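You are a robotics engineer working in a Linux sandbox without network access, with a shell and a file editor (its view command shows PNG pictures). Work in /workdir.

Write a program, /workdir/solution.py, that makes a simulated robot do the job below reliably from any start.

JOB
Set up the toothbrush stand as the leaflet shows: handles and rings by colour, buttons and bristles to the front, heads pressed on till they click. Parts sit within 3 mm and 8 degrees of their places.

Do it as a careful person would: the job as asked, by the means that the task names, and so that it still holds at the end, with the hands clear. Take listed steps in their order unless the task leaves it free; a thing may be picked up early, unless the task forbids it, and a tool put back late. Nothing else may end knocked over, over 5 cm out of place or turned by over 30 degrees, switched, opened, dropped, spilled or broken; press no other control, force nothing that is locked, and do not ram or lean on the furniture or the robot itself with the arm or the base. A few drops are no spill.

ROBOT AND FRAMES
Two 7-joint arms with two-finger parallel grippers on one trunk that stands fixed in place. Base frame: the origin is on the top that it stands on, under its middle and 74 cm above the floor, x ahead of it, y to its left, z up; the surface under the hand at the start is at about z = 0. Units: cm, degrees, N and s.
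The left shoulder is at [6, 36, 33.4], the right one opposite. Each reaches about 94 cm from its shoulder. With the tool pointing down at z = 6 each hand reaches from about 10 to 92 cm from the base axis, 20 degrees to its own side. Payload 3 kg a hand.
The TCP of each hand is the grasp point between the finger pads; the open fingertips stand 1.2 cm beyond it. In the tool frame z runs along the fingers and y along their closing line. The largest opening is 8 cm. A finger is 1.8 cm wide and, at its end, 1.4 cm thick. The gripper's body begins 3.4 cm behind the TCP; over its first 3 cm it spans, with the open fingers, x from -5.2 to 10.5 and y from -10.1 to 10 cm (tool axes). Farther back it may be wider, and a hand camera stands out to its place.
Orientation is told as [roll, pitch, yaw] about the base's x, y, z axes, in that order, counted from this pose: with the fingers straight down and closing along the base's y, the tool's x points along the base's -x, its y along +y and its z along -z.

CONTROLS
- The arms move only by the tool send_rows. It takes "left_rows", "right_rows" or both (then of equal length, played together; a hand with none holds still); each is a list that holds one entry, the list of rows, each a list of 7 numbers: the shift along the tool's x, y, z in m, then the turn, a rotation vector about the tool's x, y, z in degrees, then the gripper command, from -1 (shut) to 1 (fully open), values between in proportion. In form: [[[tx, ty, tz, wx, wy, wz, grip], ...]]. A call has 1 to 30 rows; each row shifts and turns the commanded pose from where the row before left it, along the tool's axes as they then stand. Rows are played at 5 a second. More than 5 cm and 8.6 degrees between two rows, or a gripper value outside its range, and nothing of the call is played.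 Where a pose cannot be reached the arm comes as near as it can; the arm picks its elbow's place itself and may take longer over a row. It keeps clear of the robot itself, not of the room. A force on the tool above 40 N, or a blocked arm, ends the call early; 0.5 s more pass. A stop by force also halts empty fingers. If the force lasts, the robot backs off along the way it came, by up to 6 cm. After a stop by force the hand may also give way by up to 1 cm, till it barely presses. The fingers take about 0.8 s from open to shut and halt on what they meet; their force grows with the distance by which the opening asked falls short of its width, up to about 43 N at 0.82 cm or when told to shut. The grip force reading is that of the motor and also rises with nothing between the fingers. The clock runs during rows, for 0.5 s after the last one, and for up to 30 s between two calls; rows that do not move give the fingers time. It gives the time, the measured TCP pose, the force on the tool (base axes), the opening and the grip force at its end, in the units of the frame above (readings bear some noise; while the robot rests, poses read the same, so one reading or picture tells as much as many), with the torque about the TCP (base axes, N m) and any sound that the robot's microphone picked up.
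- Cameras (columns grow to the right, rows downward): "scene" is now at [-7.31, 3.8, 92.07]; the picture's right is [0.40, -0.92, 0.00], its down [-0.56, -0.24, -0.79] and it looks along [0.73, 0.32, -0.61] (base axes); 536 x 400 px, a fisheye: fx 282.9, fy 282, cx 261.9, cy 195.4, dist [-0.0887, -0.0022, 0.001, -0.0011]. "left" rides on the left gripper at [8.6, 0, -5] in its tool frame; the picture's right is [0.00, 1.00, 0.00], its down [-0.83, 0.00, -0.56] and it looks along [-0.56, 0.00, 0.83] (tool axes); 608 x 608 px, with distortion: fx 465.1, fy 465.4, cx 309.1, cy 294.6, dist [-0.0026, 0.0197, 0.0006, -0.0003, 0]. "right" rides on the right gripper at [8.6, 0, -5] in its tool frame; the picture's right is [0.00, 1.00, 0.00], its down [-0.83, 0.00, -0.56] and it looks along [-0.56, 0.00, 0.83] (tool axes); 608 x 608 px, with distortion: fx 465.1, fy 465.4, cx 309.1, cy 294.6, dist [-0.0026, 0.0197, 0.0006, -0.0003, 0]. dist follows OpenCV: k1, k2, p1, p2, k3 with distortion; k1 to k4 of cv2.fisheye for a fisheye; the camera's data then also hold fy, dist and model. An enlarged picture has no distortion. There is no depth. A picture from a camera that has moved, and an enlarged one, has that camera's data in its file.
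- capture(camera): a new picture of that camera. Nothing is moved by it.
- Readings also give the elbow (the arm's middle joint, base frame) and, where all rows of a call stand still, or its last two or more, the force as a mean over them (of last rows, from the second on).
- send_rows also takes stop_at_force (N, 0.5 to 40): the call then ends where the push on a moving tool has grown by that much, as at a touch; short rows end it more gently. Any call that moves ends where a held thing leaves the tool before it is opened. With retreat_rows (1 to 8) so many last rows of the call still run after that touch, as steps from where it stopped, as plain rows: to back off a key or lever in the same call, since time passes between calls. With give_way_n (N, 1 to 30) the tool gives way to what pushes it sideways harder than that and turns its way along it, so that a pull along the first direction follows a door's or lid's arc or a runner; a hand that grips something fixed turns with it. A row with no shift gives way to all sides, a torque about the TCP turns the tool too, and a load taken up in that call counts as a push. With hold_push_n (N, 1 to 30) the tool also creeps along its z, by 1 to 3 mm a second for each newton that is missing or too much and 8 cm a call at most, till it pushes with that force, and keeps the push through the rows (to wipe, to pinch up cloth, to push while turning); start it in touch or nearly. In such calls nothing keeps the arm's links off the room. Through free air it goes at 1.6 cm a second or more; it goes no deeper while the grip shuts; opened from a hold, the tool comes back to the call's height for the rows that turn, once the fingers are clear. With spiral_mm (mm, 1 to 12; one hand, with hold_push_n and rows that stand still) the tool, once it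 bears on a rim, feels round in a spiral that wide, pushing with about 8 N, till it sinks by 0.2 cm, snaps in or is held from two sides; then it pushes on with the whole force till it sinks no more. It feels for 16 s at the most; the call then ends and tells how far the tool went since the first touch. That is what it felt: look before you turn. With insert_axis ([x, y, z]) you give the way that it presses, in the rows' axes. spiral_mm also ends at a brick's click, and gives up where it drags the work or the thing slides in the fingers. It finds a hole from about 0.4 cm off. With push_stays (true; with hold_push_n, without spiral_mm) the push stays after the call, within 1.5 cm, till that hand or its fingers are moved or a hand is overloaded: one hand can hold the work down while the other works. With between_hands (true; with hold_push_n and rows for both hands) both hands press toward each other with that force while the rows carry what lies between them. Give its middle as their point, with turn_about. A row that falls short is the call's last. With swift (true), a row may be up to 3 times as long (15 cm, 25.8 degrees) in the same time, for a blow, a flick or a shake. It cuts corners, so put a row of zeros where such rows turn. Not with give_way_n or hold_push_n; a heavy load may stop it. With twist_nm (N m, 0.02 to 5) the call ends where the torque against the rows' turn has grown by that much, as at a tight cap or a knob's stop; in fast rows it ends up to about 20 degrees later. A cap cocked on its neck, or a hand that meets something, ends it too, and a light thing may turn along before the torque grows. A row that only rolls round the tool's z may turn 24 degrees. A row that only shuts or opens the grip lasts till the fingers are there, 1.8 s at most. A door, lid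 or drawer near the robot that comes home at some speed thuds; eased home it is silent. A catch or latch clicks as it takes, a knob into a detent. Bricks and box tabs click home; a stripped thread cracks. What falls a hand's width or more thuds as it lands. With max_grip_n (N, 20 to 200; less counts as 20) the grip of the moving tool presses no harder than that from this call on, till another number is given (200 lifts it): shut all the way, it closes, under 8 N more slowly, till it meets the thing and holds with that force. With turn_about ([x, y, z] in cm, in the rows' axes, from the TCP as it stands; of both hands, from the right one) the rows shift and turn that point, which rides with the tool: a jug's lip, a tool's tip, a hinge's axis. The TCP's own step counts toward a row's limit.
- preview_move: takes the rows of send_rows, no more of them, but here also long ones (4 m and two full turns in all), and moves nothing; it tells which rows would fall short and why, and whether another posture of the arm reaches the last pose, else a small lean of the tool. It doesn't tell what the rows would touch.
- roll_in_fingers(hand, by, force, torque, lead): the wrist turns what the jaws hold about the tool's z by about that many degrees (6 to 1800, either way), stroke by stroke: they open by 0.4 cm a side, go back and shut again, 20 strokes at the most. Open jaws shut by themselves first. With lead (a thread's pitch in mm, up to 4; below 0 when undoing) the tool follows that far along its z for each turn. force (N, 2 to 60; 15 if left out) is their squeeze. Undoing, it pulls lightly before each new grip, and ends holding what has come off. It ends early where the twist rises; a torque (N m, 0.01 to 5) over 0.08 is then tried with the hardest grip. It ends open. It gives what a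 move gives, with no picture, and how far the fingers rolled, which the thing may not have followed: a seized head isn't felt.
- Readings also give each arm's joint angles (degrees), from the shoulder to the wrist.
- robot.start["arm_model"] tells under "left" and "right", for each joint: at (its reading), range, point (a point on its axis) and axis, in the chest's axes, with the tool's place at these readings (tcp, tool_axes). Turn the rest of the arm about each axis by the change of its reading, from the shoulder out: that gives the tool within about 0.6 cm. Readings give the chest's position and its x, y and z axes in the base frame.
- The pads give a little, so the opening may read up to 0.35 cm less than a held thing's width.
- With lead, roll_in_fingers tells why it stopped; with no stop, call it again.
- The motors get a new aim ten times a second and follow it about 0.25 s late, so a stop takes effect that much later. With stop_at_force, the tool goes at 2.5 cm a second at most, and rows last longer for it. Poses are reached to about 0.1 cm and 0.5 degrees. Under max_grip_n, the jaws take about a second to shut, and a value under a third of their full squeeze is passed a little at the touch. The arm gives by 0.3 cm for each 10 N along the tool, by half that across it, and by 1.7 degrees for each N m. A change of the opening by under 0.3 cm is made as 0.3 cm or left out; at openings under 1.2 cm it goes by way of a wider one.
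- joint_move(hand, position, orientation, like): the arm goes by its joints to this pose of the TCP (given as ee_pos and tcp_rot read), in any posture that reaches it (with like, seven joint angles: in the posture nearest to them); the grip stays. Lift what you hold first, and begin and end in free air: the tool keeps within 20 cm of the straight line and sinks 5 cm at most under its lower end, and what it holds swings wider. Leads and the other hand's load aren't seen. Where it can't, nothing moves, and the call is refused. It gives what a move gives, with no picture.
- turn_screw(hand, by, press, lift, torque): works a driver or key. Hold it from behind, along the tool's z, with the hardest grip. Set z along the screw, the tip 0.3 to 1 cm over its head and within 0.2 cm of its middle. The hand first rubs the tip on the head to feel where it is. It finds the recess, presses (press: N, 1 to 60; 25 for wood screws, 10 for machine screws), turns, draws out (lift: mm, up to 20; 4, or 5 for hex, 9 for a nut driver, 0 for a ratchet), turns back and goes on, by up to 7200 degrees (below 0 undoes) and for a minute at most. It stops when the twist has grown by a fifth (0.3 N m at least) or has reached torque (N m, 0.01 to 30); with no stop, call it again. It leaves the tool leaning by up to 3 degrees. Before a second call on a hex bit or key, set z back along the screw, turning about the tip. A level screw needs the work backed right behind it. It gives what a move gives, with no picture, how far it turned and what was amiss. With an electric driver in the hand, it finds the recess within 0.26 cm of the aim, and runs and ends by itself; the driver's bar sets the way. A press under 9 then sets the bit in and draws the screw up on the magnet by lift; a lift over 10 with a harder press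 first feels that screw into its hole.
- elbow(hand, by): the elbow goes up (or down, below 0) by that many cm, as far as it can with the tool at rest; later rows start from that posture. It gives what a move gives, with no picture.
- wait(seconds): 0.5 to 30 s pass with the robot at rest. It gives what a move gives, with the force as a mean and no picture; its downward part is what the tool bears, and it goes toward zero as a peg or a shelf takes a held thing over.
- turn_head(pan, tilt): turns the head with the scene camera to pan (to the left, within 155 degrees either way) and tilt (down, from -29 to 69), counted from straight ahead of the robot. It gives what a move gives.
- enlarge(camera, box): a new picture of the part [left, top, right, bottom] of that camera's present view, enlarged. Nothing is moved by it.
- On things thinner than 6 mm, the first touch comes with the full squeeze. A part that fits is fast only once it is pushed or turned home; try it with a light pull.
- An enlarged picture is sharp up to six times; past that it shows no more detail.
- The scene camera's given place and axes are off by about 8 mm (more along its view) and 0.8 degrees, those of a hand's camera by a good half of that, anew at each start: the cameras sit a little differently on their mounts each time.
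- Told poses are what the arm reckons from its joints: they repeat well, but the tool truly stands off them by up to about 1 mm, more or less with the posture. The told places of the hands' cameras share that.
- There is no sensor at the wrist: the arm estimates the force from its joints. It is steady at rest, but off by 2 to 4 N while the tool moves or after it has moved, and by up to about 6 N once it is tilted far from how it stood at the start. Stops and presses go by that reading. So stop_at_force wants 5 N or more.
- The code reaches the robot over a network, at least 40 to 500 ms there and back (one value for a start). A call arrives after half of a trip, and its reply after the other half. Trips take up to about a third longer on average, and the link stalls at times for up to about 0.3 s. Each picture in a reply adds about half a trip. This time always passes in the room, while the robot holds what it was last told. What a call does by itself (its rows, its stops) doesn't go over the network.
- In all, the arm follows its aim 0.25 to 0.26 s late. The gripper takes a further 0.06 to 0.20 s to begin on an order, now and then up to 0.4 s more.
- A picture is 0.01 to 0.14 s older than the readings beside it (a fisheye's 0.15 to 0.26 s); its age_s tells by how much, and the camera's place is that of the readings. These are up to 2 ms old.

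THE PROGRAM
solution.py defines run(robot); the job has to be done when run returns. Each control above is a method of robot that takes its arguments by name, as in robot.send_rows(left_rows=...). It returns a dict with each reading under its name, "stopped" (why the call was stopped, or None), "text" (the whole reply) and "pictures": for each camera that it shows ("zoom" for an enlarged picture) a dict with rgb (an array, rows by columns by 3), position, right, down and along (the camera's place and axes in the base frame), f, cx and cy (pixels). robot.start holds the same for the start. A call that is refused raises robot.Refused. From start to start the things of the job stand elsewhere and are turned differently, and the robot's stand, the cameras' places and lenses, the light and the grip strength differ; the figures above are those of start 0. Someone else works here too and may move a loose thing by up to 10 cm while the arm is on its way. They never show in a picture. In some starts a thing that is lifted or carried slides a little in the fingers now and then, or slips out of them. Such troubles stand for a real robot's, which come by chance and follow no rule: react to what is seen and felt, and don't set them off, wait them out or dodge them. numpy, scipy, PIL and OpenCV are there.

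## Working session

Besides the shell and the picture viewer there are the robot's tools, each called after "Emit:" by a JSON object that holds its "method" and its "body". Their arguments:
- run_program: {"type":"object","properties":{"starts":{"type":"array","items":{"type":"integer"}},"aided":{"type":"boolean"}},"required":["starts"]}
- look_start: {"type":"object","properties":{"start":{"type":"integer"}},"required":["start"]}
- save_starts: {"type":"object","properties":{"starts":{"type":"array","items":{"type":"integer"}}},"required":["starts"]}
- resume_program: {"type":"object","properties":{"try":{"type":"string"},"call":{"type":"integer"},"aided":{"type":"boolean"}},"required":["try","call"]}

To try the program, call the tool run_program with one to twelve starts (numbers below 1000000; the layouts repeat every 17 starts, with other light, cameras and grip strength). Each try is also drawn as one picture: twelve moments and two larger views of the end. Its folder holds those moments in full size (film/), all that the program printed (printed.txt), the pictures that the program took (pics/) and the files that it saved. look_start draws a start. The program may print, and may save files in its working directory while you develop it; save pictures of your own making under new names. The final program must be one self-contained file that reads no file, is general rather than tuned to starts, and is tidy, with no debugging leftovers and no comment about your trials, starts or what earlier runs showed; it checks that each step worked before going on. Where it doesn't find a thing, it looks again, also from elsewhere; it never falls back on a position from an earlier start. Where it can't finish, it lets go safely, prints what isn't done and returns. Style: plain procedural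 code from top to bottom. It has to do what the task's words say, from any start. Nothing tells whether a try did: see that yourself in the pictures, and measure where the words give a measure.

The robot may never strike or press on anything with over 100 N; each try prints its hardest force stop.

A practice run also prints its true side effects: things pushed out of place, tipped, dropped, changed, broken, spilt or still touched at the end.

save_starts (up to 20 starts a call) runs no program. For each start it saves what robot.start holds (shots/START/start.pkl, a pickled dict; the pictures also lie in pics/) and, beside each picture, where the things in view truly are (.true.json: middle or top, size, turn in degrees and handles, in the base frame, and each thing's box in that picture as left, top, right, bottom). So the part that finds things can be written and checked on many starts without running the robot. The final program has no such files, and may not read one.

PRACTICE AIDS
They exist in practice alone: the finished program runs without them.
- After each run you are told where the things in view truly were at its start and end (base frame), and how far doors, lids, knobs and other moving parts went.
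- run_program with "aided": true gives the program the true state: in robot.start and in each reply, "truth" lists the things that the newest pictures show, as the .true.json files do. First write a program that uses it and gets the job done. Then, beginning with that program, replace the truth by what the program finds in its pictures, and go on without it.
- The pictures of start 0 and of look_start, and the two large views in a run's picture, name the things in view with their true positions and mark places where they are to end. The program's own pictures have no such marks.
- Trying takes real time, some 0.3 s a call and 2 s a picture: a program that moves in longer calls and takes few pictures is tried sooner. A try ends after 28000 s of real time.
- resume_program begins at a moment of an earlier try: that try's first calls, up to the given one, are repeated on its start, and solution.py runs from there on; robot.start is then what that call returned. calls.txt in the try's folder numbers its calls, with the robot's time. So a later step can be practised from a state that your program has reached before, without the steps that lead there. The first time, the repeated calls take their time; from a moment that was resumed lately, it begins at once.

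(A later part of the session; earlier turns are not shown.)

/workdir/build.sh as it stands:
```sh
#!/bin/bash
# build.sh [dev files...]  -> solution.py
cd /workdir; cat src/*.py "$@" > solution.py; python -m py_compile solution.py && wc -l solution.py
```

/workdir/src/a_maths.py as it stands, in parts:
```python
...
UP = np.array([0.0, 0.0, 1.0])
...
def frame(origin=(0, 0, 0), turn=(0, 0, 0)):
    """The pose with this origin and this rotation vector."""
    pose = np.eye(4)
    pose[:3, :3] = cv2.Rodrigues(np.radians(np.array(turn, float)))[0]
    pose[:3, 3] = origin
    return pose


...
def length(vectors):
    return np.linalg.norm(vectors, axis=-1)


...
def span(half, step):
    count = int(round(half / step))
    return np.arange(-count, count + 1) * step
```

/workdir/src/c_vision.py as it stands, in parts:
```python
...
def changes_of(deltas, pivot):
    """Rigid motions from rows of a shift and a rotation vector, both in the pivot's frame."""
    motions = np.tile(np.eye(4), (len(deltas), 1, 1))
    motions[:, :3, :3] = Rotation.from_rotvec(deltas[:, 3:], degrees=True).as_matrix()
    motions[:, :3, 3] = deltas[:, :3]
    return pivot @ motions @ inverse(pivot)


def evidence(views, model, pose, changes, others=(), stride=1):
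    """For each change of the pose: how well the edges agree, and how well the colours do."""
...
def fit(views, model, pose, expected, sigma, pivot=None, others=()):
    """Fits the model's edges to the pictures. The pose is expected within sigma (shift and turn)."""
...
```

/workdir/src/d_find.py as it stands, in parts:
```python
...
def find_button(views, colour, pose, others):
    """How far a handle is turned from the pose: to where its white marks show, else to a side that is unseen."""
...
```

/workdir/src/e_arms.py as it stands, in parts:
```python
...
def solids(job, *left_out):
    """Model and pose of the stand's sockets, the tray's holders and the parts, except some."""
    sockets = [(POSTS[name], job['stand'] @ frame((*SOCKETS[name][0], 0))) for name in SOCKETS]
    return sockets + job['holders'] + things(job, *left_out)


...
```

```bash
cd /workdir && cat src/g_job.py
```

```text
# ------------------------------------------------------------------ choosing a grip

def grip_width(part, side):
    return 1.6 if part['kind'] == 'floss' and abs(wrap(side, 180)) > 45 else KINDS[part['kind']]['width']


def raised(tool, pose, by):
    """The tool's pose, drawn back along the axis of a standing part or up from a fallen one."""
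    return moved(tool, by * (UP if is_fallen(pose) else pose[:3, 2]))


def over(part, grip, pose):
    """The tool's pose with the fingertips just above the part, where its camera sees all of it."""
    tool = pose @ grip
    return raised(tool, pose, columns_of(part['model'], pose)[:, 2].max() - tool[2, 3] + 2.9)


def crowding(job, tool, pose, opening, columns):
    """The cost of how near the hand comes to things as it comes in to a part with this pose."""
    points = hand_points(opening)
    if ground_clearance(job, carry(tool, points)) < -0.3:
        return np.inf
    room = min(clearance(job, carry(raised(tool, pose, rise), points), columns) for rise in (0, 2, 4))
    return np.inf if room < 0.25 else 3 * max(1.2 - room, 0)


def can_reach(job, hand, tool, known):
    """Whether the hand can take this pose and rise from it. The answers are kept in known."""
    key = hand, tool.round(3).tobytes()
    if key not in known:
        stations = [moved(tool, 11 * UP), tool]
        known[key] = is_easy(job, hand, stations) and in_reach(job, hand, stations)
    return known[key]


def ranked(job, part, options):
    """Plans for either hand from (cost, plan, the tool's poses), best first; grips that have failed come later."""
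    plans = []
    for cost, plan, tools in options:
        for hand, sign in HANDS.items():
            failures = sum(hand == old['hand'] and is_near(plan['grip'], old['grip'], 0.3, 20) for old in part['failed'])
            crossing = -sign * part['pose'][1, 3] / 25 + 0.5 * (hand != job['hand'])
            strain = sum(max(abs(wrist_angle(hand, tool) - WRIST_MIDDLE) - 90, 0) for tool in tools) / 50
            plans.append((cost + crossing + strain + 2 * failures, dict(plan, hand=hand)))
    return [plan for cost, plan in sorted(plans, key=lambda each: each[0])]


def turn_cost(kind, turn):
    """The cost of setting a part down turned from its front."""
    if turn % 360 == 0 or kind in ('cup', 'timer', 'ring', 'cover'):
        return 0
    return 4 if kind in ('pump', 'pot') or (kind == 'floss' and turn % 180 == 0) else np.inf


def standing_grips(job, part, seat):
    """Ways to take a standing part to its seat: the grip in the part's frame, its width and the turn on the seat."""
    kind, options = part['kind'], []
    around_part, around_seat = obstacles(job, part), obstacles(job, part, *placed_under(job, part))
    sides = range(-180, 180, 90 if kind == 'floss' else 15)
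    askew = 1 / 30 if kind in ('handle', 'head') else 1 / 90
    for rank, height in enumerate(KINDS[kind]['grips']):
        for tilt in (0,) if kind == 'ring' else (0, 15, 25, 35):
            grips = {side: attitude(side, tilt, UP * height) for side in sides}
            take, leave = ({side: abs(side) * askew + crowding(job, pose @ grips[side], pose,
                                                               grip_width(part, side) + spare, columns)
                            for side in sides}
                           for pose, spare, columns in ((part['pose'], 2, around_part), (seat, 1.2, around_seat)))
            costs = ((a, b, take[a] + leave[b] + turn_cost(kind, b - a)) for a in sides for b in sides)
            options += [(cost + 0.6 * rank + tilt / 10,
                         dict(grip=grips[a], width=grip_width(part, a), turn=frame(turn=UP * (b - a)), spot=None),
                         (part['pose'] @ grips[a], seat @ grips[b]))
                        for a, b, cost in costs if cost < np.inf]
    return ranked(job, part, options)


def spare_grips(job, part, tilts):
    """Ways to take a part that lies or is hemmed in: across its axis, with the fingertips just clear of the floor."""
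    pose, discs, kind, options = part['pose'], part['model']['discs'], KINDS[part['kind']], []
    sides = range(0, 360, 90) if part['kind'] == 'floss' else heading(pose[2, :2]) + np.arange(0, 360, 15)
    columns = obstacles(job, part)
    for side, tilt, height in grid(sides, tilts, kind['grips'] + kind['spare']):
        tool, width = pose @ attitude(side, tilt, UP * height), grip_width(part, side)
        lean, roll = lean_of(tool @ FLIP), abs(tool[2, 1])
        if lean > 62 or roll > 0.3:
            continue
        rise = max(0.1 - ground_clearance(job, carry(tool, hand_points(width + 2))), 0)
        tool = moved(tool, UP * rise)
        depth = carry(inverse(tool) @ pose, discs[:, :3])[:, 2] - discs[:, 3] * abs(np.sin(np.radians(tilt)))
        if rise < 1.1 and -3.1 < depth.min() < 0.6:
            cost = (crowding(job, tool, pose, width + 2, columns) + 2 * rise + 5 * roll + (tilt < 0)
                    + max(lean, abs(tilt)) / 15 + max(kind['grips'][0] - 0.5 - height, 0) / 3)
            if cost < np.inf:
                options.append((cost, dict(grip=inverse(pose) @ tool, width=width), [tool]))
    return ranked(job, part, options)


def easy_grips(job, part, tilts=span(150, 7.5)):
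    return (plan for plan in spare_grips(job, part, tilts) if is_easy(job, plan['hand'], [part['pose'] @ plan['grip']]))


def without(job, parts):
    """The job as it would stand with these parts out of the way."""
    return dict(job, parts=[each for each in job['parts'] if not any(each is gone for gone in parts)])


def free_spots(job, part, near, beyond):
    """Places on the tray with room round them, near a point but beyond that distance from it; the best ones first."""
    spots, columns, radius = tiles(job), obstacles(job, part), part['model']['radius']
    off_plate = (abs(carry(inverse(job['stand']), spots)[:, :2]) - PLATE_HALF).max(1)
    room = np.minimum((length(spots[:, None, :2] - columns[:, :2]) - columns[:, 3]).min(1), off_plate + 1)
    costs = np.maximum(8 - room, 0) + length(spots - near) / 15
    usable = (room > radius + 2) & (off_tray(job, spots) < -radius - 1) & (length(spots - near) > beyond)
    return spots[usable][np.argsort(costs[usable])][:28]


def lies_handy(job, part, pose):
    """Whether the part, if it lay so, would be on the tray and could be taken by its top and stood up."""
    top = KINDS[part['kind']]['grips'][0] - 0.6
    return (off_tray(job, carry(pose, part['model']['discs'][:, :3])).max() < -1.5
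            and any(plan['grip'][2, 3] > top for plan in easy_grips(without(job, [part]), dict(part, pose=pose), [45])))


def find_spot(job, part, plan, spots, lying, known):
    """A pose on one of the spots, standing or lying, in which the hand can leave the part with this grip; or None."""
    hand, grip, columns = plan['hand'], plan['grip'], obstacles(job, part)
    rest = resting(part['model'], lying * 90, heading(-grip[:2, 2]))
    if (lean_of(rest @ grip @ FLIP) > 80
            or carry(rest @ grip, hand_points(plan['width']))[:, 2].min() < (-0.05 if lying else 0.05)):
        return None
    for spot in spots:
        for wrist in (-120, -90, -150, -60, -30, 0, 30, -180, 60, 90):
            pose = frame(spot, UP * (side_at(hand, spot, wrist) - split_turn(hand, moved(rest @ grip, spot))[0])) @ rest
            if (crowding(job, pose @ grip, pose, plan['width'] + 1.2, columns) < 1
                    and not overlaps(part['model'], pose, solids(job, part), 1.5)
                    and (not lying or lies_handy(job, part, pose))
                    and can_reach(job, hand, pose @ grip, known)):
                return pose
    return None


def plan_for_seat(job, part):
    """The best hand and grip for taking a standing part to its seat; None if there is none."""
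    if is_fallen(part['pose']):
        return None
    seat, known = seat_of(job, part, job['stand']), {}
    return next((plan for plan in standing_grips(job, part, seat)
                 if all(can_reach(job, plan['hand'], end @ plan['grip'], known)
                        for end in (part['pose'], seat @ plan['turn']))), None)


def plan_aside(job, part, near, beyond=0):
    """A plan for standing the part on a free spot, or else for laying it there to get a better grip; or None."""
    plans, spots, known = list(islice(easy_grips(job, part), 40)), free_spots(job, part, near, beyond), {}
    for lying in (False, True):
        for plan in plans:
            spot = find_spot(job, part, plan, spots, lying, known)
            if spot is not None and can_reach(job, plan['hand'], part['pose'] @ plan['grip'], known):
                return dict(plan, spot=spot)
    return None


def plan_room(job, part):
    """A loose neighbour that keeps the hand from the part, and a plan for moving it away; or None twice."""
    middle = carry(part['pose'], UP * part['model']['height'] / 2)
    loose = [each for each in job['parts'] if each is not part and each['pose'] is not None and is_loose(job, each)]
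    loose.sort(key=lambda each: length(each['pose'][:3, 3] - middle) - each['model']['height'] / 3 + 8 * each['placed'])
    for count in range(1, 8):
        if any(easy_grips(without(job, loose[:count]), part)):
            for blocker in loose[:count][::-1]:
                plan = plan_aside(job, blocker, middle, max(17, length(blocker['pose'][:3, 3] - middle) + 6))
                if plan is not None:
                    return blocker, plan
            break
    return None, None


# ------------------------------------------------------------------ moving one part

# Shifts along the tool's x and y with which a part is tried in its place, one after the other.
FEELING = ((0, 0), (0, 0), (0.2, 0), (-0.2, 0), (0, 0.2), (0, -0.2), (0.4, 0), (-0.4, 0))


def holds(job, plan):
    return opening_of(job, plan['hand']) > 0.45 * plan['width']


def back_off(job, hand):
    move(job, hand, moved(job['aim'][hand], 6 * UP), 1.5)


def pick(job, part, plan):
    """Looks at the part from just above, grips it and lifts it. Tells whether it is in the hand."""
    hand, planned = plan['hand'], part['pose']
    set_fingers(job, hand, plan['width'] + 2)
    for _ in range(3):
        before = part['pose']
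        if travel(job, hand, over(part, plan['grip'], before)):
            part['failed'].append(plan)
            back_off(job, hand)
            return False
        views = [look(job, hand)]
        pose, rating = measure(job, part, views, before, hand)
        if not is_convincing(part, rating):
            part['mistaken'].append(before)
            lose(part, before)
            return False
        pose = part['pose'] = pose if is_fallen(pose) else facing(job, part, views, pose)
        if not is_near(pose, planned, 1.5, 12):
            return False
        if is_near(pose, before, 0.5, 12):
            break
    move_exactly(job, hand, over(part, plan['grip'], pose))
    blocked = move(job, hand, pose @ plan['grip'], 0.5, stop_at_force=8)
    blocked = blocked and not is_near(tool_pose(job, hand), pose @ plan['grip'], 0.4, 3)
    if not blocked and presence(job, part, [look(job, hand)]) > 0.25:
        set_fingers(job, hand, 0)
        if abs(opening_of(job, hand) + 0.08 - plan['width']) < 0.38 + 0.06 * plan['width']:
            part['held'] = inverse(plan['grip'])
            if not move(job, hand, raised(job['aim'][hand], pose, 3.2), 0.8) and holds(job, plan):
                part.update(pose=None, placed=False)
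                return True
        elif not holds(job, plan):
            part['mistaken'].append(pose)
        set_fingers(job, hand, plan['width'] + 2)
    part['failed'].append(plan)
    move(job, hand, raised(job['aim'][hand], pose, 7), 1.5)
    lose(part, pose)
    return False


def measure_held(job, part, plan, view, doubt):
    """Notes how the part sits in the fingers; they centre it, but it may have slid down or swung between them."""
    tool, model = tool_pose(job, plan['hand']), part['model']
    expected, turn = tool @ part['held'], 1.0 if part['kind'] == 'floss' else 0.01
    spreads = (0.06, 0.08, 0.06, 1.0, 0.4, turn), (0.15, 0.1, 0.5, 1.2, 2.5, turn)
    pose, rating = locate([view], model, expected, *spreads, tool, doubt=doubt)
    if rating < 0.2:
        swings = changes_of(grid([0], [0], np.arange(0, 2, 0.2), [0], span(100, 2), [0]), tool)
        expected = swings[np.argmax([rate([view], model, swing @ expected, stride=2)[0] for swing in swings])] @ expected
        pose, rating = locate([view], model, expected, *spreads, tool, doubt=doubt)
        rating -= 0.2
    if rating > 0.25 and difference(pose, expected, tool)[2] > -0.3:
        part['held'] = inverse(tool) @ pose


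def measure_seat(job, part, hand, view):
    """The seat's pose as this view shows it."""
    handle, stand, below = carrier_of(job, part), job['stands'][hand], placed_under(job, part)
    held = [(part['model'], tool_pose(job, hand) @ part['held'])]
    if handle is None:
        stand = fit([view], SHAPES['stand'], stand, stand, (0.1, 0.1, 0.06, 0.05, 0.05, 0.1),
                    seat_of(job, part, stand), things(job) + held)
    else:
        stack = [dict(body, pose=frame(UP * KINDS[each['kind']].get('seat', 0)) @ body['pose'])
                 for each in below for body in each['model']['bodies']]
        pose, rating = locate([view], shape(20, 1.35, stack), seat_of(job, handle, stand),
                              (0.1, 0.1, 0.05, 0.3, 0.3, 0.01), (0.15, 0.15, 0.08, 2, 2, 0.01),
                              others=solids(job, *below) + held)
        if rating > 0.35:
            handle['pose'] = pose
    return seat_of(job, part, stand)


def line_up(job, part, plan, height, doubt=0.02):
    """Holds the part at this height over its seat or spot, lined up by eye. Gives the pose to go to, or None."""
    hand, goal = plan['hand'], plan['spot']
    if goal is None:
        goal = seat_of(job, part, job['stands'][hand]) @ plan['turn']
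    for _ in range(5):
        hover, aim = raised(goal @ inverse(part['held']), goal, height), job['aim'][hand]
        there = is_near(moved(aim, UP * (hover[2, 3] - aim[2, 3])), hover, 2, 12)
        stopped = move_exactly(job, hand, hover, 1.5) if there else travel(job, hand, hover, part)
        if not holds(job, plan):
            return None
        if stopped:
            continue
        view = look(job, hand)
        measure_held(job, part, plan, view, doubt)
        if not is_near(inverse(part['held']), plan['grip'], 2, 12):
            return None
        if plan['spot'] is None:
            goal = measure_seat(job, part, hand, view) @ plan['turn']
        if is_near(raised(goal @ inverse(part['held']), goal, height), hover, 0.35, 2.5):
            return goal
    return None


def press_home(job, hand):
    """Pushes a head down till it clicks."""
    for force in (27, 30):
        if play(job, hand, [job['aim'][hand]] * 14, hold_push_n=force):
            return False
        pressed = tool_pose(job, hand)
        job['aim'][hand] = moved(pressed, -ARM_GIVE * force * UP)
        move(job, hand, pressed, 0.4)
        if 'snap' in job['heard'] or 'click' in job['heard']:
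            return True
    return False


def insert(job, part, plan):
    """Lowers the held part into its place, feeling round where it catches. Gives its pose once it is home."""
    hand, kind = plan['hand'], part['kind']
    entry = KINDS[kind]['entry']
    past_bristles = 0.25 * direction(front_of(job)) * (kind == 'cover')
    for tries, offset in enumerate(FEELING):
        seat = line_up(job, part, plan, entry + 2.1, 0.005 if tries else 0.02)
        if seat is None:
            return None
        target = seat @ inverse(part['held'])
        target = moved(target, target[:3, :2] @ offset * (1, 1, 0))
        if move_exactly(job, hand, moved(raised(target, seat, entry + 1.0), past_bristles), 1.0):
            continue
        job['heard'] = ''
        move(job, hand, raised(target, seat, -0.05), 0.35, stop_at_force=7)
        gap = tool_pose(job, hand)[2, 3] - target[2, 3]
        if not holds(job, plan):
            return None
        part['clicked'] = kind == 'head' and gap < 1.4 and press_home(job, hand)
        if part['clicked'] or (kind != 'head' and gap < np.clip(entry - 1, 0.3, 2.5)):
            return seat
        move(job, hand, raised(job['aim'][hand], seat, entry + 1 - gap), 0.6)
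    return None


def release(job, part, plan, pose):
    """Lets go of the part and rises to where the camera sees all of it."""
    hand = plan['hand']
    set_fingers(job, hand, plan['width'] + 1.2)
    if not is_near(tool_pose(job, hand), job['aim'][hand], 0.2, 1):
        job['aim'][hand] = tool_pose(job, hand)
    move(job, hand, over(part, inverse(pose) @ job['aim'][hand], pose), 1.2)
    part.update(pose=pose, held=None)


def set_down(job, part, plan):
    """Leaves the held part on a free spot of the tray, from where it can be taken anew."""
    hand = plan['hand']
    for lying in (False, False, True):
        if plan['spot'] is None:
            plan['grip'] = inverse(part['held'])
            plan['spot'] = find_spot(job, part, plan, free_spots(job, part, job['aim'][hand][:3, 3], 0), lying, {})
        spot = None if plan['spot'] is None else line_up(job, part, plan, 2.5)
        if spot is not None:
            move(job, hand, moved(spot @ inverse(part['held']), -0.8 * UP), 0.2, stop_at_force=5)
            release(job, part, plan, spot)
        if part['held'] is None or not holds(job, plan):
            return
        plan['spot'] = None
    move(job, hand, moved(job['aim'][hand], -UP * job['aim'][hand][2, 3]), 0.35, stop_at_force=6)


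def shift(job, part, plan):
    """Takes a part to its seat or spot as planned, and notes where it ends."""
    hand = job['hand'] = plan['hand']
    if not pick(job, part, plan):
        return
    seat = insert(job, part, plan) if plan['spot'] is None else None
    if seat is not None:
        release(job, part, plan, seat)
        views = [look(job, hand)]
        if part['kind'] == 'handle' and not faces(views[0], seat):
            views += look_from(job, hand, carry(seat, 7 * UP), [front_of(job)], 22)
        lose(part, seat)
        check_seat(job, part, views, seat, 0.25)
    elif holds(job, plan):
        set_down(job, part, plan)
    if part['held'] is not None:
        lose(part, tool_pose(job, hand))
        set_fingers(job, hand, plan['width'] + 2)
        back_off(job, hand)


def advance(job, part):
    """One move toward getting a part into its place. Tells whether it is worth another."""
    pose = part['pose']
    if pose is None:
        return search(job, part)
    plan = plan_for_seat(job, part) or plan_aside(job, part, pose[:3, 3])
    thing, plan = (part, plan) if plan is not None else plan_room(job, part)
    if plan is None:
        part['mistaken'].append(pose)
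        lose(part, pose)
    else:
        shift(job, thing, plan)
    return True


# ------------------------------------------------------------------ the job

def new_part(kind, socket):
    name = socket + ' ' + kind if socket in COLOURS else socket
    return dict(name=name, kind=kind, socket=socket, model=SHAPES.get(name, SHAPES.get(kind)),
                pose=None, held=None, near=None, placed=False, clicked=False, failed=[], mistaken=[], tries=0)


def find_everything(job):
    """Finds the stand, measures both hands' cameras on it and finds the parts. Tells whether the stand was found."""
    job['stand'], views = spot_the_stand(job), []
    for hand in ('right', 'left'):
        if job['stand'] is None or not calibrate_hand(job, hand):
            return False
        views += overview(job, hand)
    job['stand'][:3, 3] = np.mean([stand[:3, 3] for stand in job['stands'].values()], axis=0)
    survey(job, views)
    return True


def set_up(job):
    """Works through the leaflet's steps, goes back to any that have come undone, and ends with a look at the whole."""
    while True:
        if all(part['placed'] for part in job['parts']):
            sides = front_of(job) + np.array([-35, 35, 180])
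            recheck(job, look_from(job, job['hand'], moved(job['stand'], 8 * UP)[:3, 3], sides, 32))
        part = next((each for each in job['parts'] if not each['placed']), None)
        if part is None:
            return
        while not part['placed'] and is_due(job, part):
            part['tries'] += 1
            if part['tries'] > 24 or not advance(job, part):
                return


def run(robot):
    job = dict(robot=robot, reading=robot.start, heard='', hand='left', stand=None, stands={}, mount={}, balance={},
               holders=[], strays=[], parts=[new_part(*step) for step in STEPS])
    job['aim'] = {hand: tool_pose(job, hand) for hand in HANDS}
    job['opening'] = dict.fromkeys(HANDS, 8.0)
    for hand in HANDS:
        park(job, hand)
    if find_everything(job):
        set_up(job)
    else:
        print('The stand could not be found and measured.')
    for hand in HANDS:
        park(job, hand)
    undone = [part['name'] for part in job['parts'] if not part['placed']]
    print('Not done: ' + ', '.join(undone) if undone else 'The stand is set up.')
```

```bash
cd /workdir && cat dev/ed.py dev/thandle.py dev/mkhandles.py dev/trace.py dev/sum.sh; ls dev
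```

```text
def sub(f,a,b):
    f='/workdir/'+f;s=open(f).read();assert s.count(a)==1,(f,a,s.count(a));open(f,'w').write(s.replace(a,b))
def cut(f,a,b,new):
    f='/workdir/'+f;s=open(f).read();i=s.index(a);j=s.index(b,i+1) if b else len(s);open(f,'w').write(s[:i]+new+s[j:])
A,B,C,D,E,F,G,T=['src/%s.py'%n for n in 'a_maths b_shapes c_vision d_find e_arms f_survey g_job'.split()]+['dev/trace.py']
exec(open('/workdir/dev/off.py').read())
import multiprocessing as mp
cv2.setNumThreads(1)
if len(sys.argv)>1: exec(open(sys.argv[1]).read())
def one(a):
    d,n,name,T=a;v,r=runlooks(d)(n);job=job_of(r);p=part_of(job,name);p['pose']=None
    P=locate([v],p['model'],T,(.12,.12,.06,.4,.4,.01),(.3,.3,.5,3,3,.01),others=solids(job,p))[0]
    E=[heading((inverse(T)@facing(job,p,[v],P@frame(turn=UP*k)))[:3,0]) for k in (-14,-6,0,6,14)]
    return heading(carry(inverse(T),v['camera'][:3,3])),E,d[-12:],n,name
if __name__=='__main__':
    with mp.Pool(2) as P: R=P.map(one,pickle.load(open('/workdir/dev/handles.pkl','rb')))
    for lo,hi in ((0,20),(20,38),(38,50),(50,70),(70,181)):
        E=np.array([np.sign(a)*np.array(e) for a,e,*_ in R if lo<=abs(a)<hi])
        if len(E): print(lo,hi,len(E),'median %.1f sd %.1f  >4: %d of %d  max %.1f'%(np.median(E),1.48*np.median(abs(E-np.median(E))),(abs(E)>4).sum(),E.size,abs(E).max()))
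    for a,e,d,n,name in R:
        if abs(np.array(e)).max()>4.5 and abs(a)<52: print(d,n,name,round(a),np.round(e,1))
exec(open('/workdir/dev/off.py').read())
import re
D=[]
for d in sorted(glob.glob('/workdir/runs/0[12][0-9]_*')):
    if not os.path.exists(d+'/looks.pkl'): continue
    L=pickle.load(open(d+'/looks.pkl','rb'));cur=None
    for l in open(d+'/log.txt'):
        m=re.search(r' == (.*?) (AGAIN)?$',l)
        if m: cur=m.group(1)
        m=re.search(r'(look|check)#(\d+).*\| T \[(.*)\] y(\S+) l(\S+)',l)
        if m and cur and 'handle' in cur and '<<<' not in l and float(m.group(5))<3:
            n=int(m.group(2));r=L[n-1];T=r['truth']['things'] if isinstance(r['truth'],dict) else r['truth']
            if r['tool'][2,3]>21 or n>=len(L): continue
            t=min((t for t in T if 'handle' in t['name']),key=lambda t:length(np.array(t['centre'])[:2]-r['tool'][:2,3]))
            D.append((d,n,cur,frame(np.array(t['centre'])-7.5*UP,UP*(t['yaw']-90))))
pickle.dump(D,open('/workdir/dev/handles.pkl','wb'));print(len(D))


# ---- development tracing (not part of the final program)
import builtins, time, pickle, traceback
LOG = open('log.txt', 'w')
J = {}
def log(*a): builtins.print('%6.1f' % (J['job']['reading']['clock'] if J else 0), *a, file=LOG, flush=True)
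def pr(p): return 'None' if p is None else '%s y%.1f l%.1f' % (np.round(p[:3, 3], 2).tolist(), heading(p[:3, 0]), lean_of(p))
def wrapf(name, after=None, before=None):
    f = globals()[name]
    def g(*a, **k):
        if before: before(*a, **k)
        t = time.process_time(); r = f(*a, **k); J['dt'] = time.process_time() - t
        if after: after(r, *a, **k)
        return r
    globals()[name] = g
def _play(r, job, hand, poses, **o):
    R = job['reading']; e = tool_pose(job, hand)[:3, 3] - poses[-1][:3, 3]
    if r or o or R.get('heard') or length(e) > .4:
        log('    mv', hand[0], np.round(poses[-1][:3, 3], 2).tolist(), 'err', np.round(e, 2).tolist(), 'F', R[hand + '_force'], 'w', R[hand + '_grip_width'], np.round(R[hand + '_joint angles']).astype(int).tolist(), list(o), (r or '')[:90], R.get('heard', ''))
    if R[hand + '_joint angles'][6] < -198 or R[hand + '_joint angles'][6] > 108: log('    J7', R[hand + '_joint angles'])
wrapf('play', _play, lambda job, *a, **k: J.update(job=job))
def truths(job):
    t = J.get('truth') or []
    return t['things'] if isinstance(t, dict) else t
NAMES = dict(cup='cup', floss='floss', pump='pump', pot='pot', timer='timer', handle='handle', ring='ring', head='head', cover='cover')
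def tr(job, p, pose):
    c = carry(pose, UP * p['model']['height'] / 2)
    L = [t for t in truths(job) if p['kind'] in t['name'] and 'centre' in t]
    if not L: return ''
    t = min(L, key=lambda t: length(np.array(t['centre']) - c))
    if p['kind'] == 'head' and length(np.array(t['centre']) - c) > 4: return ''
    d = np.array(t['centre']) - c - (.13 * pose[:3, 0] if p['kind'] == 'head' else 0)
    return ' | T %s y%s l%s%s' % (np.round(d, 1).tolist(), t.get('yaw'), t.get('tilt'), ' <<<' if length(d) > .3 or abs(t.get('tilt', 0) - lean_of(pose)) > 3 else '')
def _look(v, job, hand):
    J['n'] = J.get('n', 0) + 1
    J.setdefault('looks', []).append(dict(hand=hand, tool=tool_pose(job, hand), w=opening_of(job, hand), told=v['told'], mount=job['mount'].get(hand), bal=job['balance'].get(hand, 1.0), stand=job['stands'].get(hand), truth=truths(job), holders=[(m['radius'], q) for m, q in job['holders']], parts=[(p['name'], p['pose'], p['held'], p['placed']) for p in job['parts']]))
    pickle.dump(J['looks'], open('looks.pkl', 'wb'))
wrapf('look', _look)
wrapf('spot_the_stand', lambda r, job: log('scene', pr(r)))
wrapf('calibrate', lambda r, *a: log('cal', np.round(r[0][:3, 3], 2), np.round(rotation_of(r[0]), 2), pr(r[1]), round(r[2], 2)))
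wrapf('look_at', lambda r, job, hand, *a, **k: r is None and log('  look_at FAILED', hand, a))
wrapf('in_reach', lambda r, job, hand, s: r or log('  not in reach', hand, pr(s[-1])))
wrapf('survey', lambda r, job, v: log('survey %.0fs' % J['dt'], '; '.join(p['name'] + ' ' + pr(p['pose']) for p in job['parts'])))
wrapf('search', lambda r, job, p: log('  SEARCH', p['name'], pr(p['pose']), '%.0fs' % J['dt']))
wrapf('advance', lambda r, job, p: r or log('FAILED', p['name']), lambda job, p: log('==', p['name'], 'AGAIN' * (p['tries'] > 1)))
wrapf('plan_room', lambda r, job, p: log('  ROOM', r[0] and r[0]['name'], '%.0fs' % J['dt']))
for _n in ('plan_for_seat', 'plan_aside'): wrapf(_n, lambda r, job, p, *a: (r or a or not is_fallen(p['pose'])) and log('  plan', r and (r['hand'], 'side', round(heading(r['grip'][:3, 0])), 'tilt', round(180 - lean_of(r['grip'])), 'at', np.round(r['grip'][:3, 3], 2).tolist(), ('turn', round(heading(r['turn'][:3, 0]))) if r['spot'] is None else ('spot', pr(r['spot']))), '%.1fs' % J['dt']))
_locate = locate
def locate(views, model, expected, *a, **k):
    r = _locate(views, model, expected, *a, **k); J['loc'] = r; J['exp'] = expected
    return r
wrapf('find_button', lambda r, *a: J.update(front=r))
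wrapf('find_bristles', lambda r, *a: J.update(front=r))
wrapf('facing', lambda r, job, p, v, pose: p['kind'] in ('handle', 'head') and len(v) == 1 and log('  front', J['front'], '->', pr(r)))
def fr(p): return ''
wrapf('measure', lambda r, job, p, v, g, hand=None: hand and log('  look#%d' % J['n'], pr(r[0]), '%.2f' % r[1] + tr(job, p, r[0])))
def _fingers(job, hand, w):
    if w == 0: log('  pre#%d' % J['n'], np.round(J['loc'][0][:3, 3] - J['exp'][:3, 3], 2).tolist(), '%.2f' % J['loc'][1])
wrapf('set_fingers', None, _fingers)
wrapf('pick', lambda r, job, p, plan: log('  pick', r, 'w', opening_of(job, plan['hand'])))
def _held(r, job, p, plan, v, doubt):
    d = inverse(plan['grip']); t = p['held'] @ inverse(d)
    log('  held#%d' % J['n'], np.round(t[:3, 3], 2).tolist(), np.round(rotation_of(t), 1).tolist(), '%.2f' % J['loc'][1], 'w', opening_of(job, plan['hand']), tr(job, p, tool_pose(job, plan['hand']) @ p['held']))
wrapf('measure_held', _held)
wrapf('measure_seat', lambda r, job, p, *a: log('  seat', pr(r), ('%.2f hy %.1f' % (J['loc'][1], heading(J['loc'][0][:3, 0]))) if carrier_of(job, p) else ''))
wrapf('set_down', None, lambda job, p, plan: log('  SET DOWN', p['name']))
wrapf('lose', None, lambda p, near: log('  LOSE', p['name'], '%.2f' % J['loc'][1]))
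wrapf('straighten', lambda r, job, hand: abs(J['j'][2]) >= 50 and log('  STRAIGHTEN', hand, np.round(J['j']).tolist(), '->', np.round(job['reading'][hand + '_joint angles']).tolist()), lambda job, hand: J.update(j=job['reading'][hand + '_joint angles']))
wrapf('recheck', lambda r, job, v: log('  recheck #%d' % J['n'], len(v), 'views'))
wrapf('find_leaning', lambda r, job, v, p, m, lean: log('  fallen?', p['name'], lean, pr(r[0]), '%.2f %.0fs' % (r[1], J['dt']), '' if r[0] is None else tr(job, p, r[0])))
wrapf('check_seat', lambda r, job, p, v, seat, least: log('  check#%d' % J['n'], p['placed'], np.round(J['loc'][0][:3, 3] - seat[:3, 3], 2).tolist(), 'yaw %.1f lean %.1f' % (heading((inverse(seat) @ (J['loc'][0] if p['pose'] is None else p['pose']))[:3, 0]), lean_of(J['loc'][0])), '%.2f' % J['loc'][1] + tr(job, p, J['loc'][0])))
_run = run
def run(robot):
    class Spy:
        def __getattr__(s, n): return getattr(robot, n)
        def capture(s, **k):
            r = robot.capture(**k); J['truth'] = r.get('truth'); return r
    try: _run(Spy())
    except Exception:
        log(traceback.format_exc()); raise
    log('end')
#!/bin/bash
# sum.sh run  -> anomalies only
for d in /workdir/runs/$1_*; do echo "#### $(basename $d) $(tail -1 $d/log.txt) $(cat $d/printed.txt 2>/dev/null | tail -1 | cut -c1-150)"
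awk '/ == /{p=$3" "$4} /<<<|False|FAILED|SEARCH|None|Error|Traceback|J7|thud|left the tool|NOTE/{print p": "$0}' $d/log.txt | cut -c1-${2:-200} | head -${3:-14}; done
base.py
cal.pkl
cal0.py
cal1.py
collect.py
drop.py
dsum.py
ed.py
exp1.py
exp2.py
geo.py
handles.pkl
m180.py
meas.py
mkhandles.py
mont.py
off.py
reach.py
rect.py
shapefit.py
sum.sh
tfallen.py
thandle.py
tnominal.py
tplan.py
trace.py
trecheck.py
tsearch.py
tsurvey.py
```

```bash
cd /workdir && cp -r src src_020 && cat dev/off.py | head -40; ./build.sh; cat > /tmp/p1.py <<'E'
def facing(job, part, views, pose):
    model, others = part['model'], solids(job, part)
    angle = find_button(views, part['socket'], pose, others)
    pose = pose @ frame(turn=UP * angle)
    fine = span(21, 1.5)
    marks = dict(model, bodies=[dict(model['bodies'][0], sides=np.zeros((0,3)))], edges=model['edges'][length(model['edges'][:, :2]) > 1.37])
    e = evidence(views, marks, pose, changes_of(np.outer(fine, (0, 0, 0, 0, 0, 1)), pose), others)[0]
    pose = pose @ frame(turn=UP * fine[e.argmax()])
    return fit(views, model, pose, pose, (0.05, 0.05, 0.02, 0.1, 0.1, 4), pose, others)
E
python dev/thandle.py; python dev/thandle.py /tmp/p1.py
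```

```text
# offline helpers around src/*
import glob,json,sys,os,pickle,time
exec(''.join(open(f).read() for f in sorted(glob.glob('/workdir/src/*.py'))))
def loadp(f):
    p=json.load(open(f[:-4]+'.json'));p['rgb']=cv2.imread(f)[:,:,::-1].copy();return p
CAMINTOOL=np.eye(4);CAMINTOOL[:3,:3]=np.array([[0,1,0],[-.829,0,-.559],[-.559,0,.829]]).T
def tool_of(p,hand):
    told=np.eye(4);told[:3]=np.array([p[k] for k in ('right','down','along','position')]).T
    C=CAMINTOOL.copy();C[:3,3]=[8.62,.01,-5.10] if hand=='left' else [8.61,.02,-4.96]
    return told@inverse(C)
def loadv(f,mount=None,opening=8,bal=1.0):
    p=loadp(f);hand='left' if 'left' in f else 'right' if 'right' in f else None
    v=make_view(p,mount,bal,tool_of(p,hand) if hand else None,opening);v['file']=f;v['tool']=tool_of(p,hand) if hand else None;return v
def draw(v,items,s=2,crop=True,gain=1.3,size=None):
    im=np.clip((v['tone']-25)*gain,0,255);im=(im*(.6+.4*v['flow'][...,2:])).astype(np.uint8)
    P=[]
    for it in items:
        X,n=visible_edges(v,it[0],it[1],it[2] if len(it)>2 else ());P.append(project(v,X))
    A=np.vstack(P) if P else np.zeros((0,2));x0=y0=0
    if crop and len(A):
        x0,y0=np.clip(A.min(0)-15,0,590).astype(int);x1,y1=np.clip(A.max(0)+15,18,607).astype(int);im=im[y0:max(y1,y0+8),x0:max(x1,x0+8)]
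    if size: s=size/max(im.shape[:2])
    im=cv2.resize(im,None,fx=s,fy=s,interpolation=cv2.INTER_CUBIC)
    for q in (A-(x0,y0)+.5)*s-.5:
        if abs(q).max()<5000: cv2.circle(im,tuple(int(round(a*8)) for a in q),8,(255,255,0),-1,cv2.LINE_AA,3)
    return im[::-1,::-1].copy()
def sheet(ims,f,width=1900):
    rows=[[]]
    for i in ims:
        if sum(j.shape[1]+3 for j in rows[-1])+i.shape[1]>width and rows[-1]: rows.append([])
        rows[-1].append(i)
    R=[]
    for r in rows:
        h=max(i.shape[0] for i in r);a=np.concatenate([np.pad(i,((0,h-i.shape[0]+3),(0,3),(0,0))) for i in r],1);R.append(a)
    w=max(a.shape[1] for a in R)
    cv2.imwrite(f,np.concatenate([np.pad(a,((0,0),(0,w-a.shape[1]),(0,0))) for a in R])[:,:,::-1])
def pr(p): return '%s yaw %.1f lean %.1f'%(np.round(p[:3,3],2).tolist(),heading(p[:3,0]),lean_of(p))
M0={'left':frame([-0.29,0.324,0.023],[-0.176,0.133,0.159]),'right':frame([0.187,-0.457,-0.811],[0.298,0.044,0.333])}
CAL=pickle.load(open('/workdir/dev/cal.pkl','rb'))
SRC=[('cup',41.6,24),('cup',41.6,35),('floss',60.6,-3),('pump',61.6,35),('pot',60.6,8),('timer',60.6,17),('green handle',41.6,-18.5),('red handle',41.6,-25.5),('blue handle',41.6,-32.5),('red ring',60.1,-18),('blue ring',60.1,-24.5),('green ring',60.1,-31),('head',51.6,-18),('head',51.6,-24.5),('head',51.6,-31),('cover',52.6,23),('cover',52.6,29.8),('cover',52.6,36.6)]
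1794 solution.py
0 20 27 median 0.2 sd 0.4  >4: 0 of 135  max 0.9
20 38 114 median 0.8 sd 0.4  >4: 0 of 570  max 1.6
38 50 11 median 1.5 sd 0.6  >4: 2 of 55  max 13.2
50 70 5 median 13.8 sd 2.1  >4: 15 of 25  max 16.9
70 181 4 median 5.5 sd 14.1  >4: 17 of 20  max 17.0
020_start239 56 green handle -48 [-13.2  -3.4  -3.4  -3.4 -13.1]
0 20 27 median 0.2 sd 0.4  >4: 0 of 135  max 0.9
20 38 114 median 0.8 sd 0.4  >4: 0 of 570  max 1.6
38 50 11 median 1.6 sd 0.5  >4: 0 of 55  max 2.4
50 70 5 median 2.0 sd 1.6  >4: 10 of 25  max 13.4
70 181 4 median -11.1 sd 3.9  >4: 14 of 20  max 17.4
```

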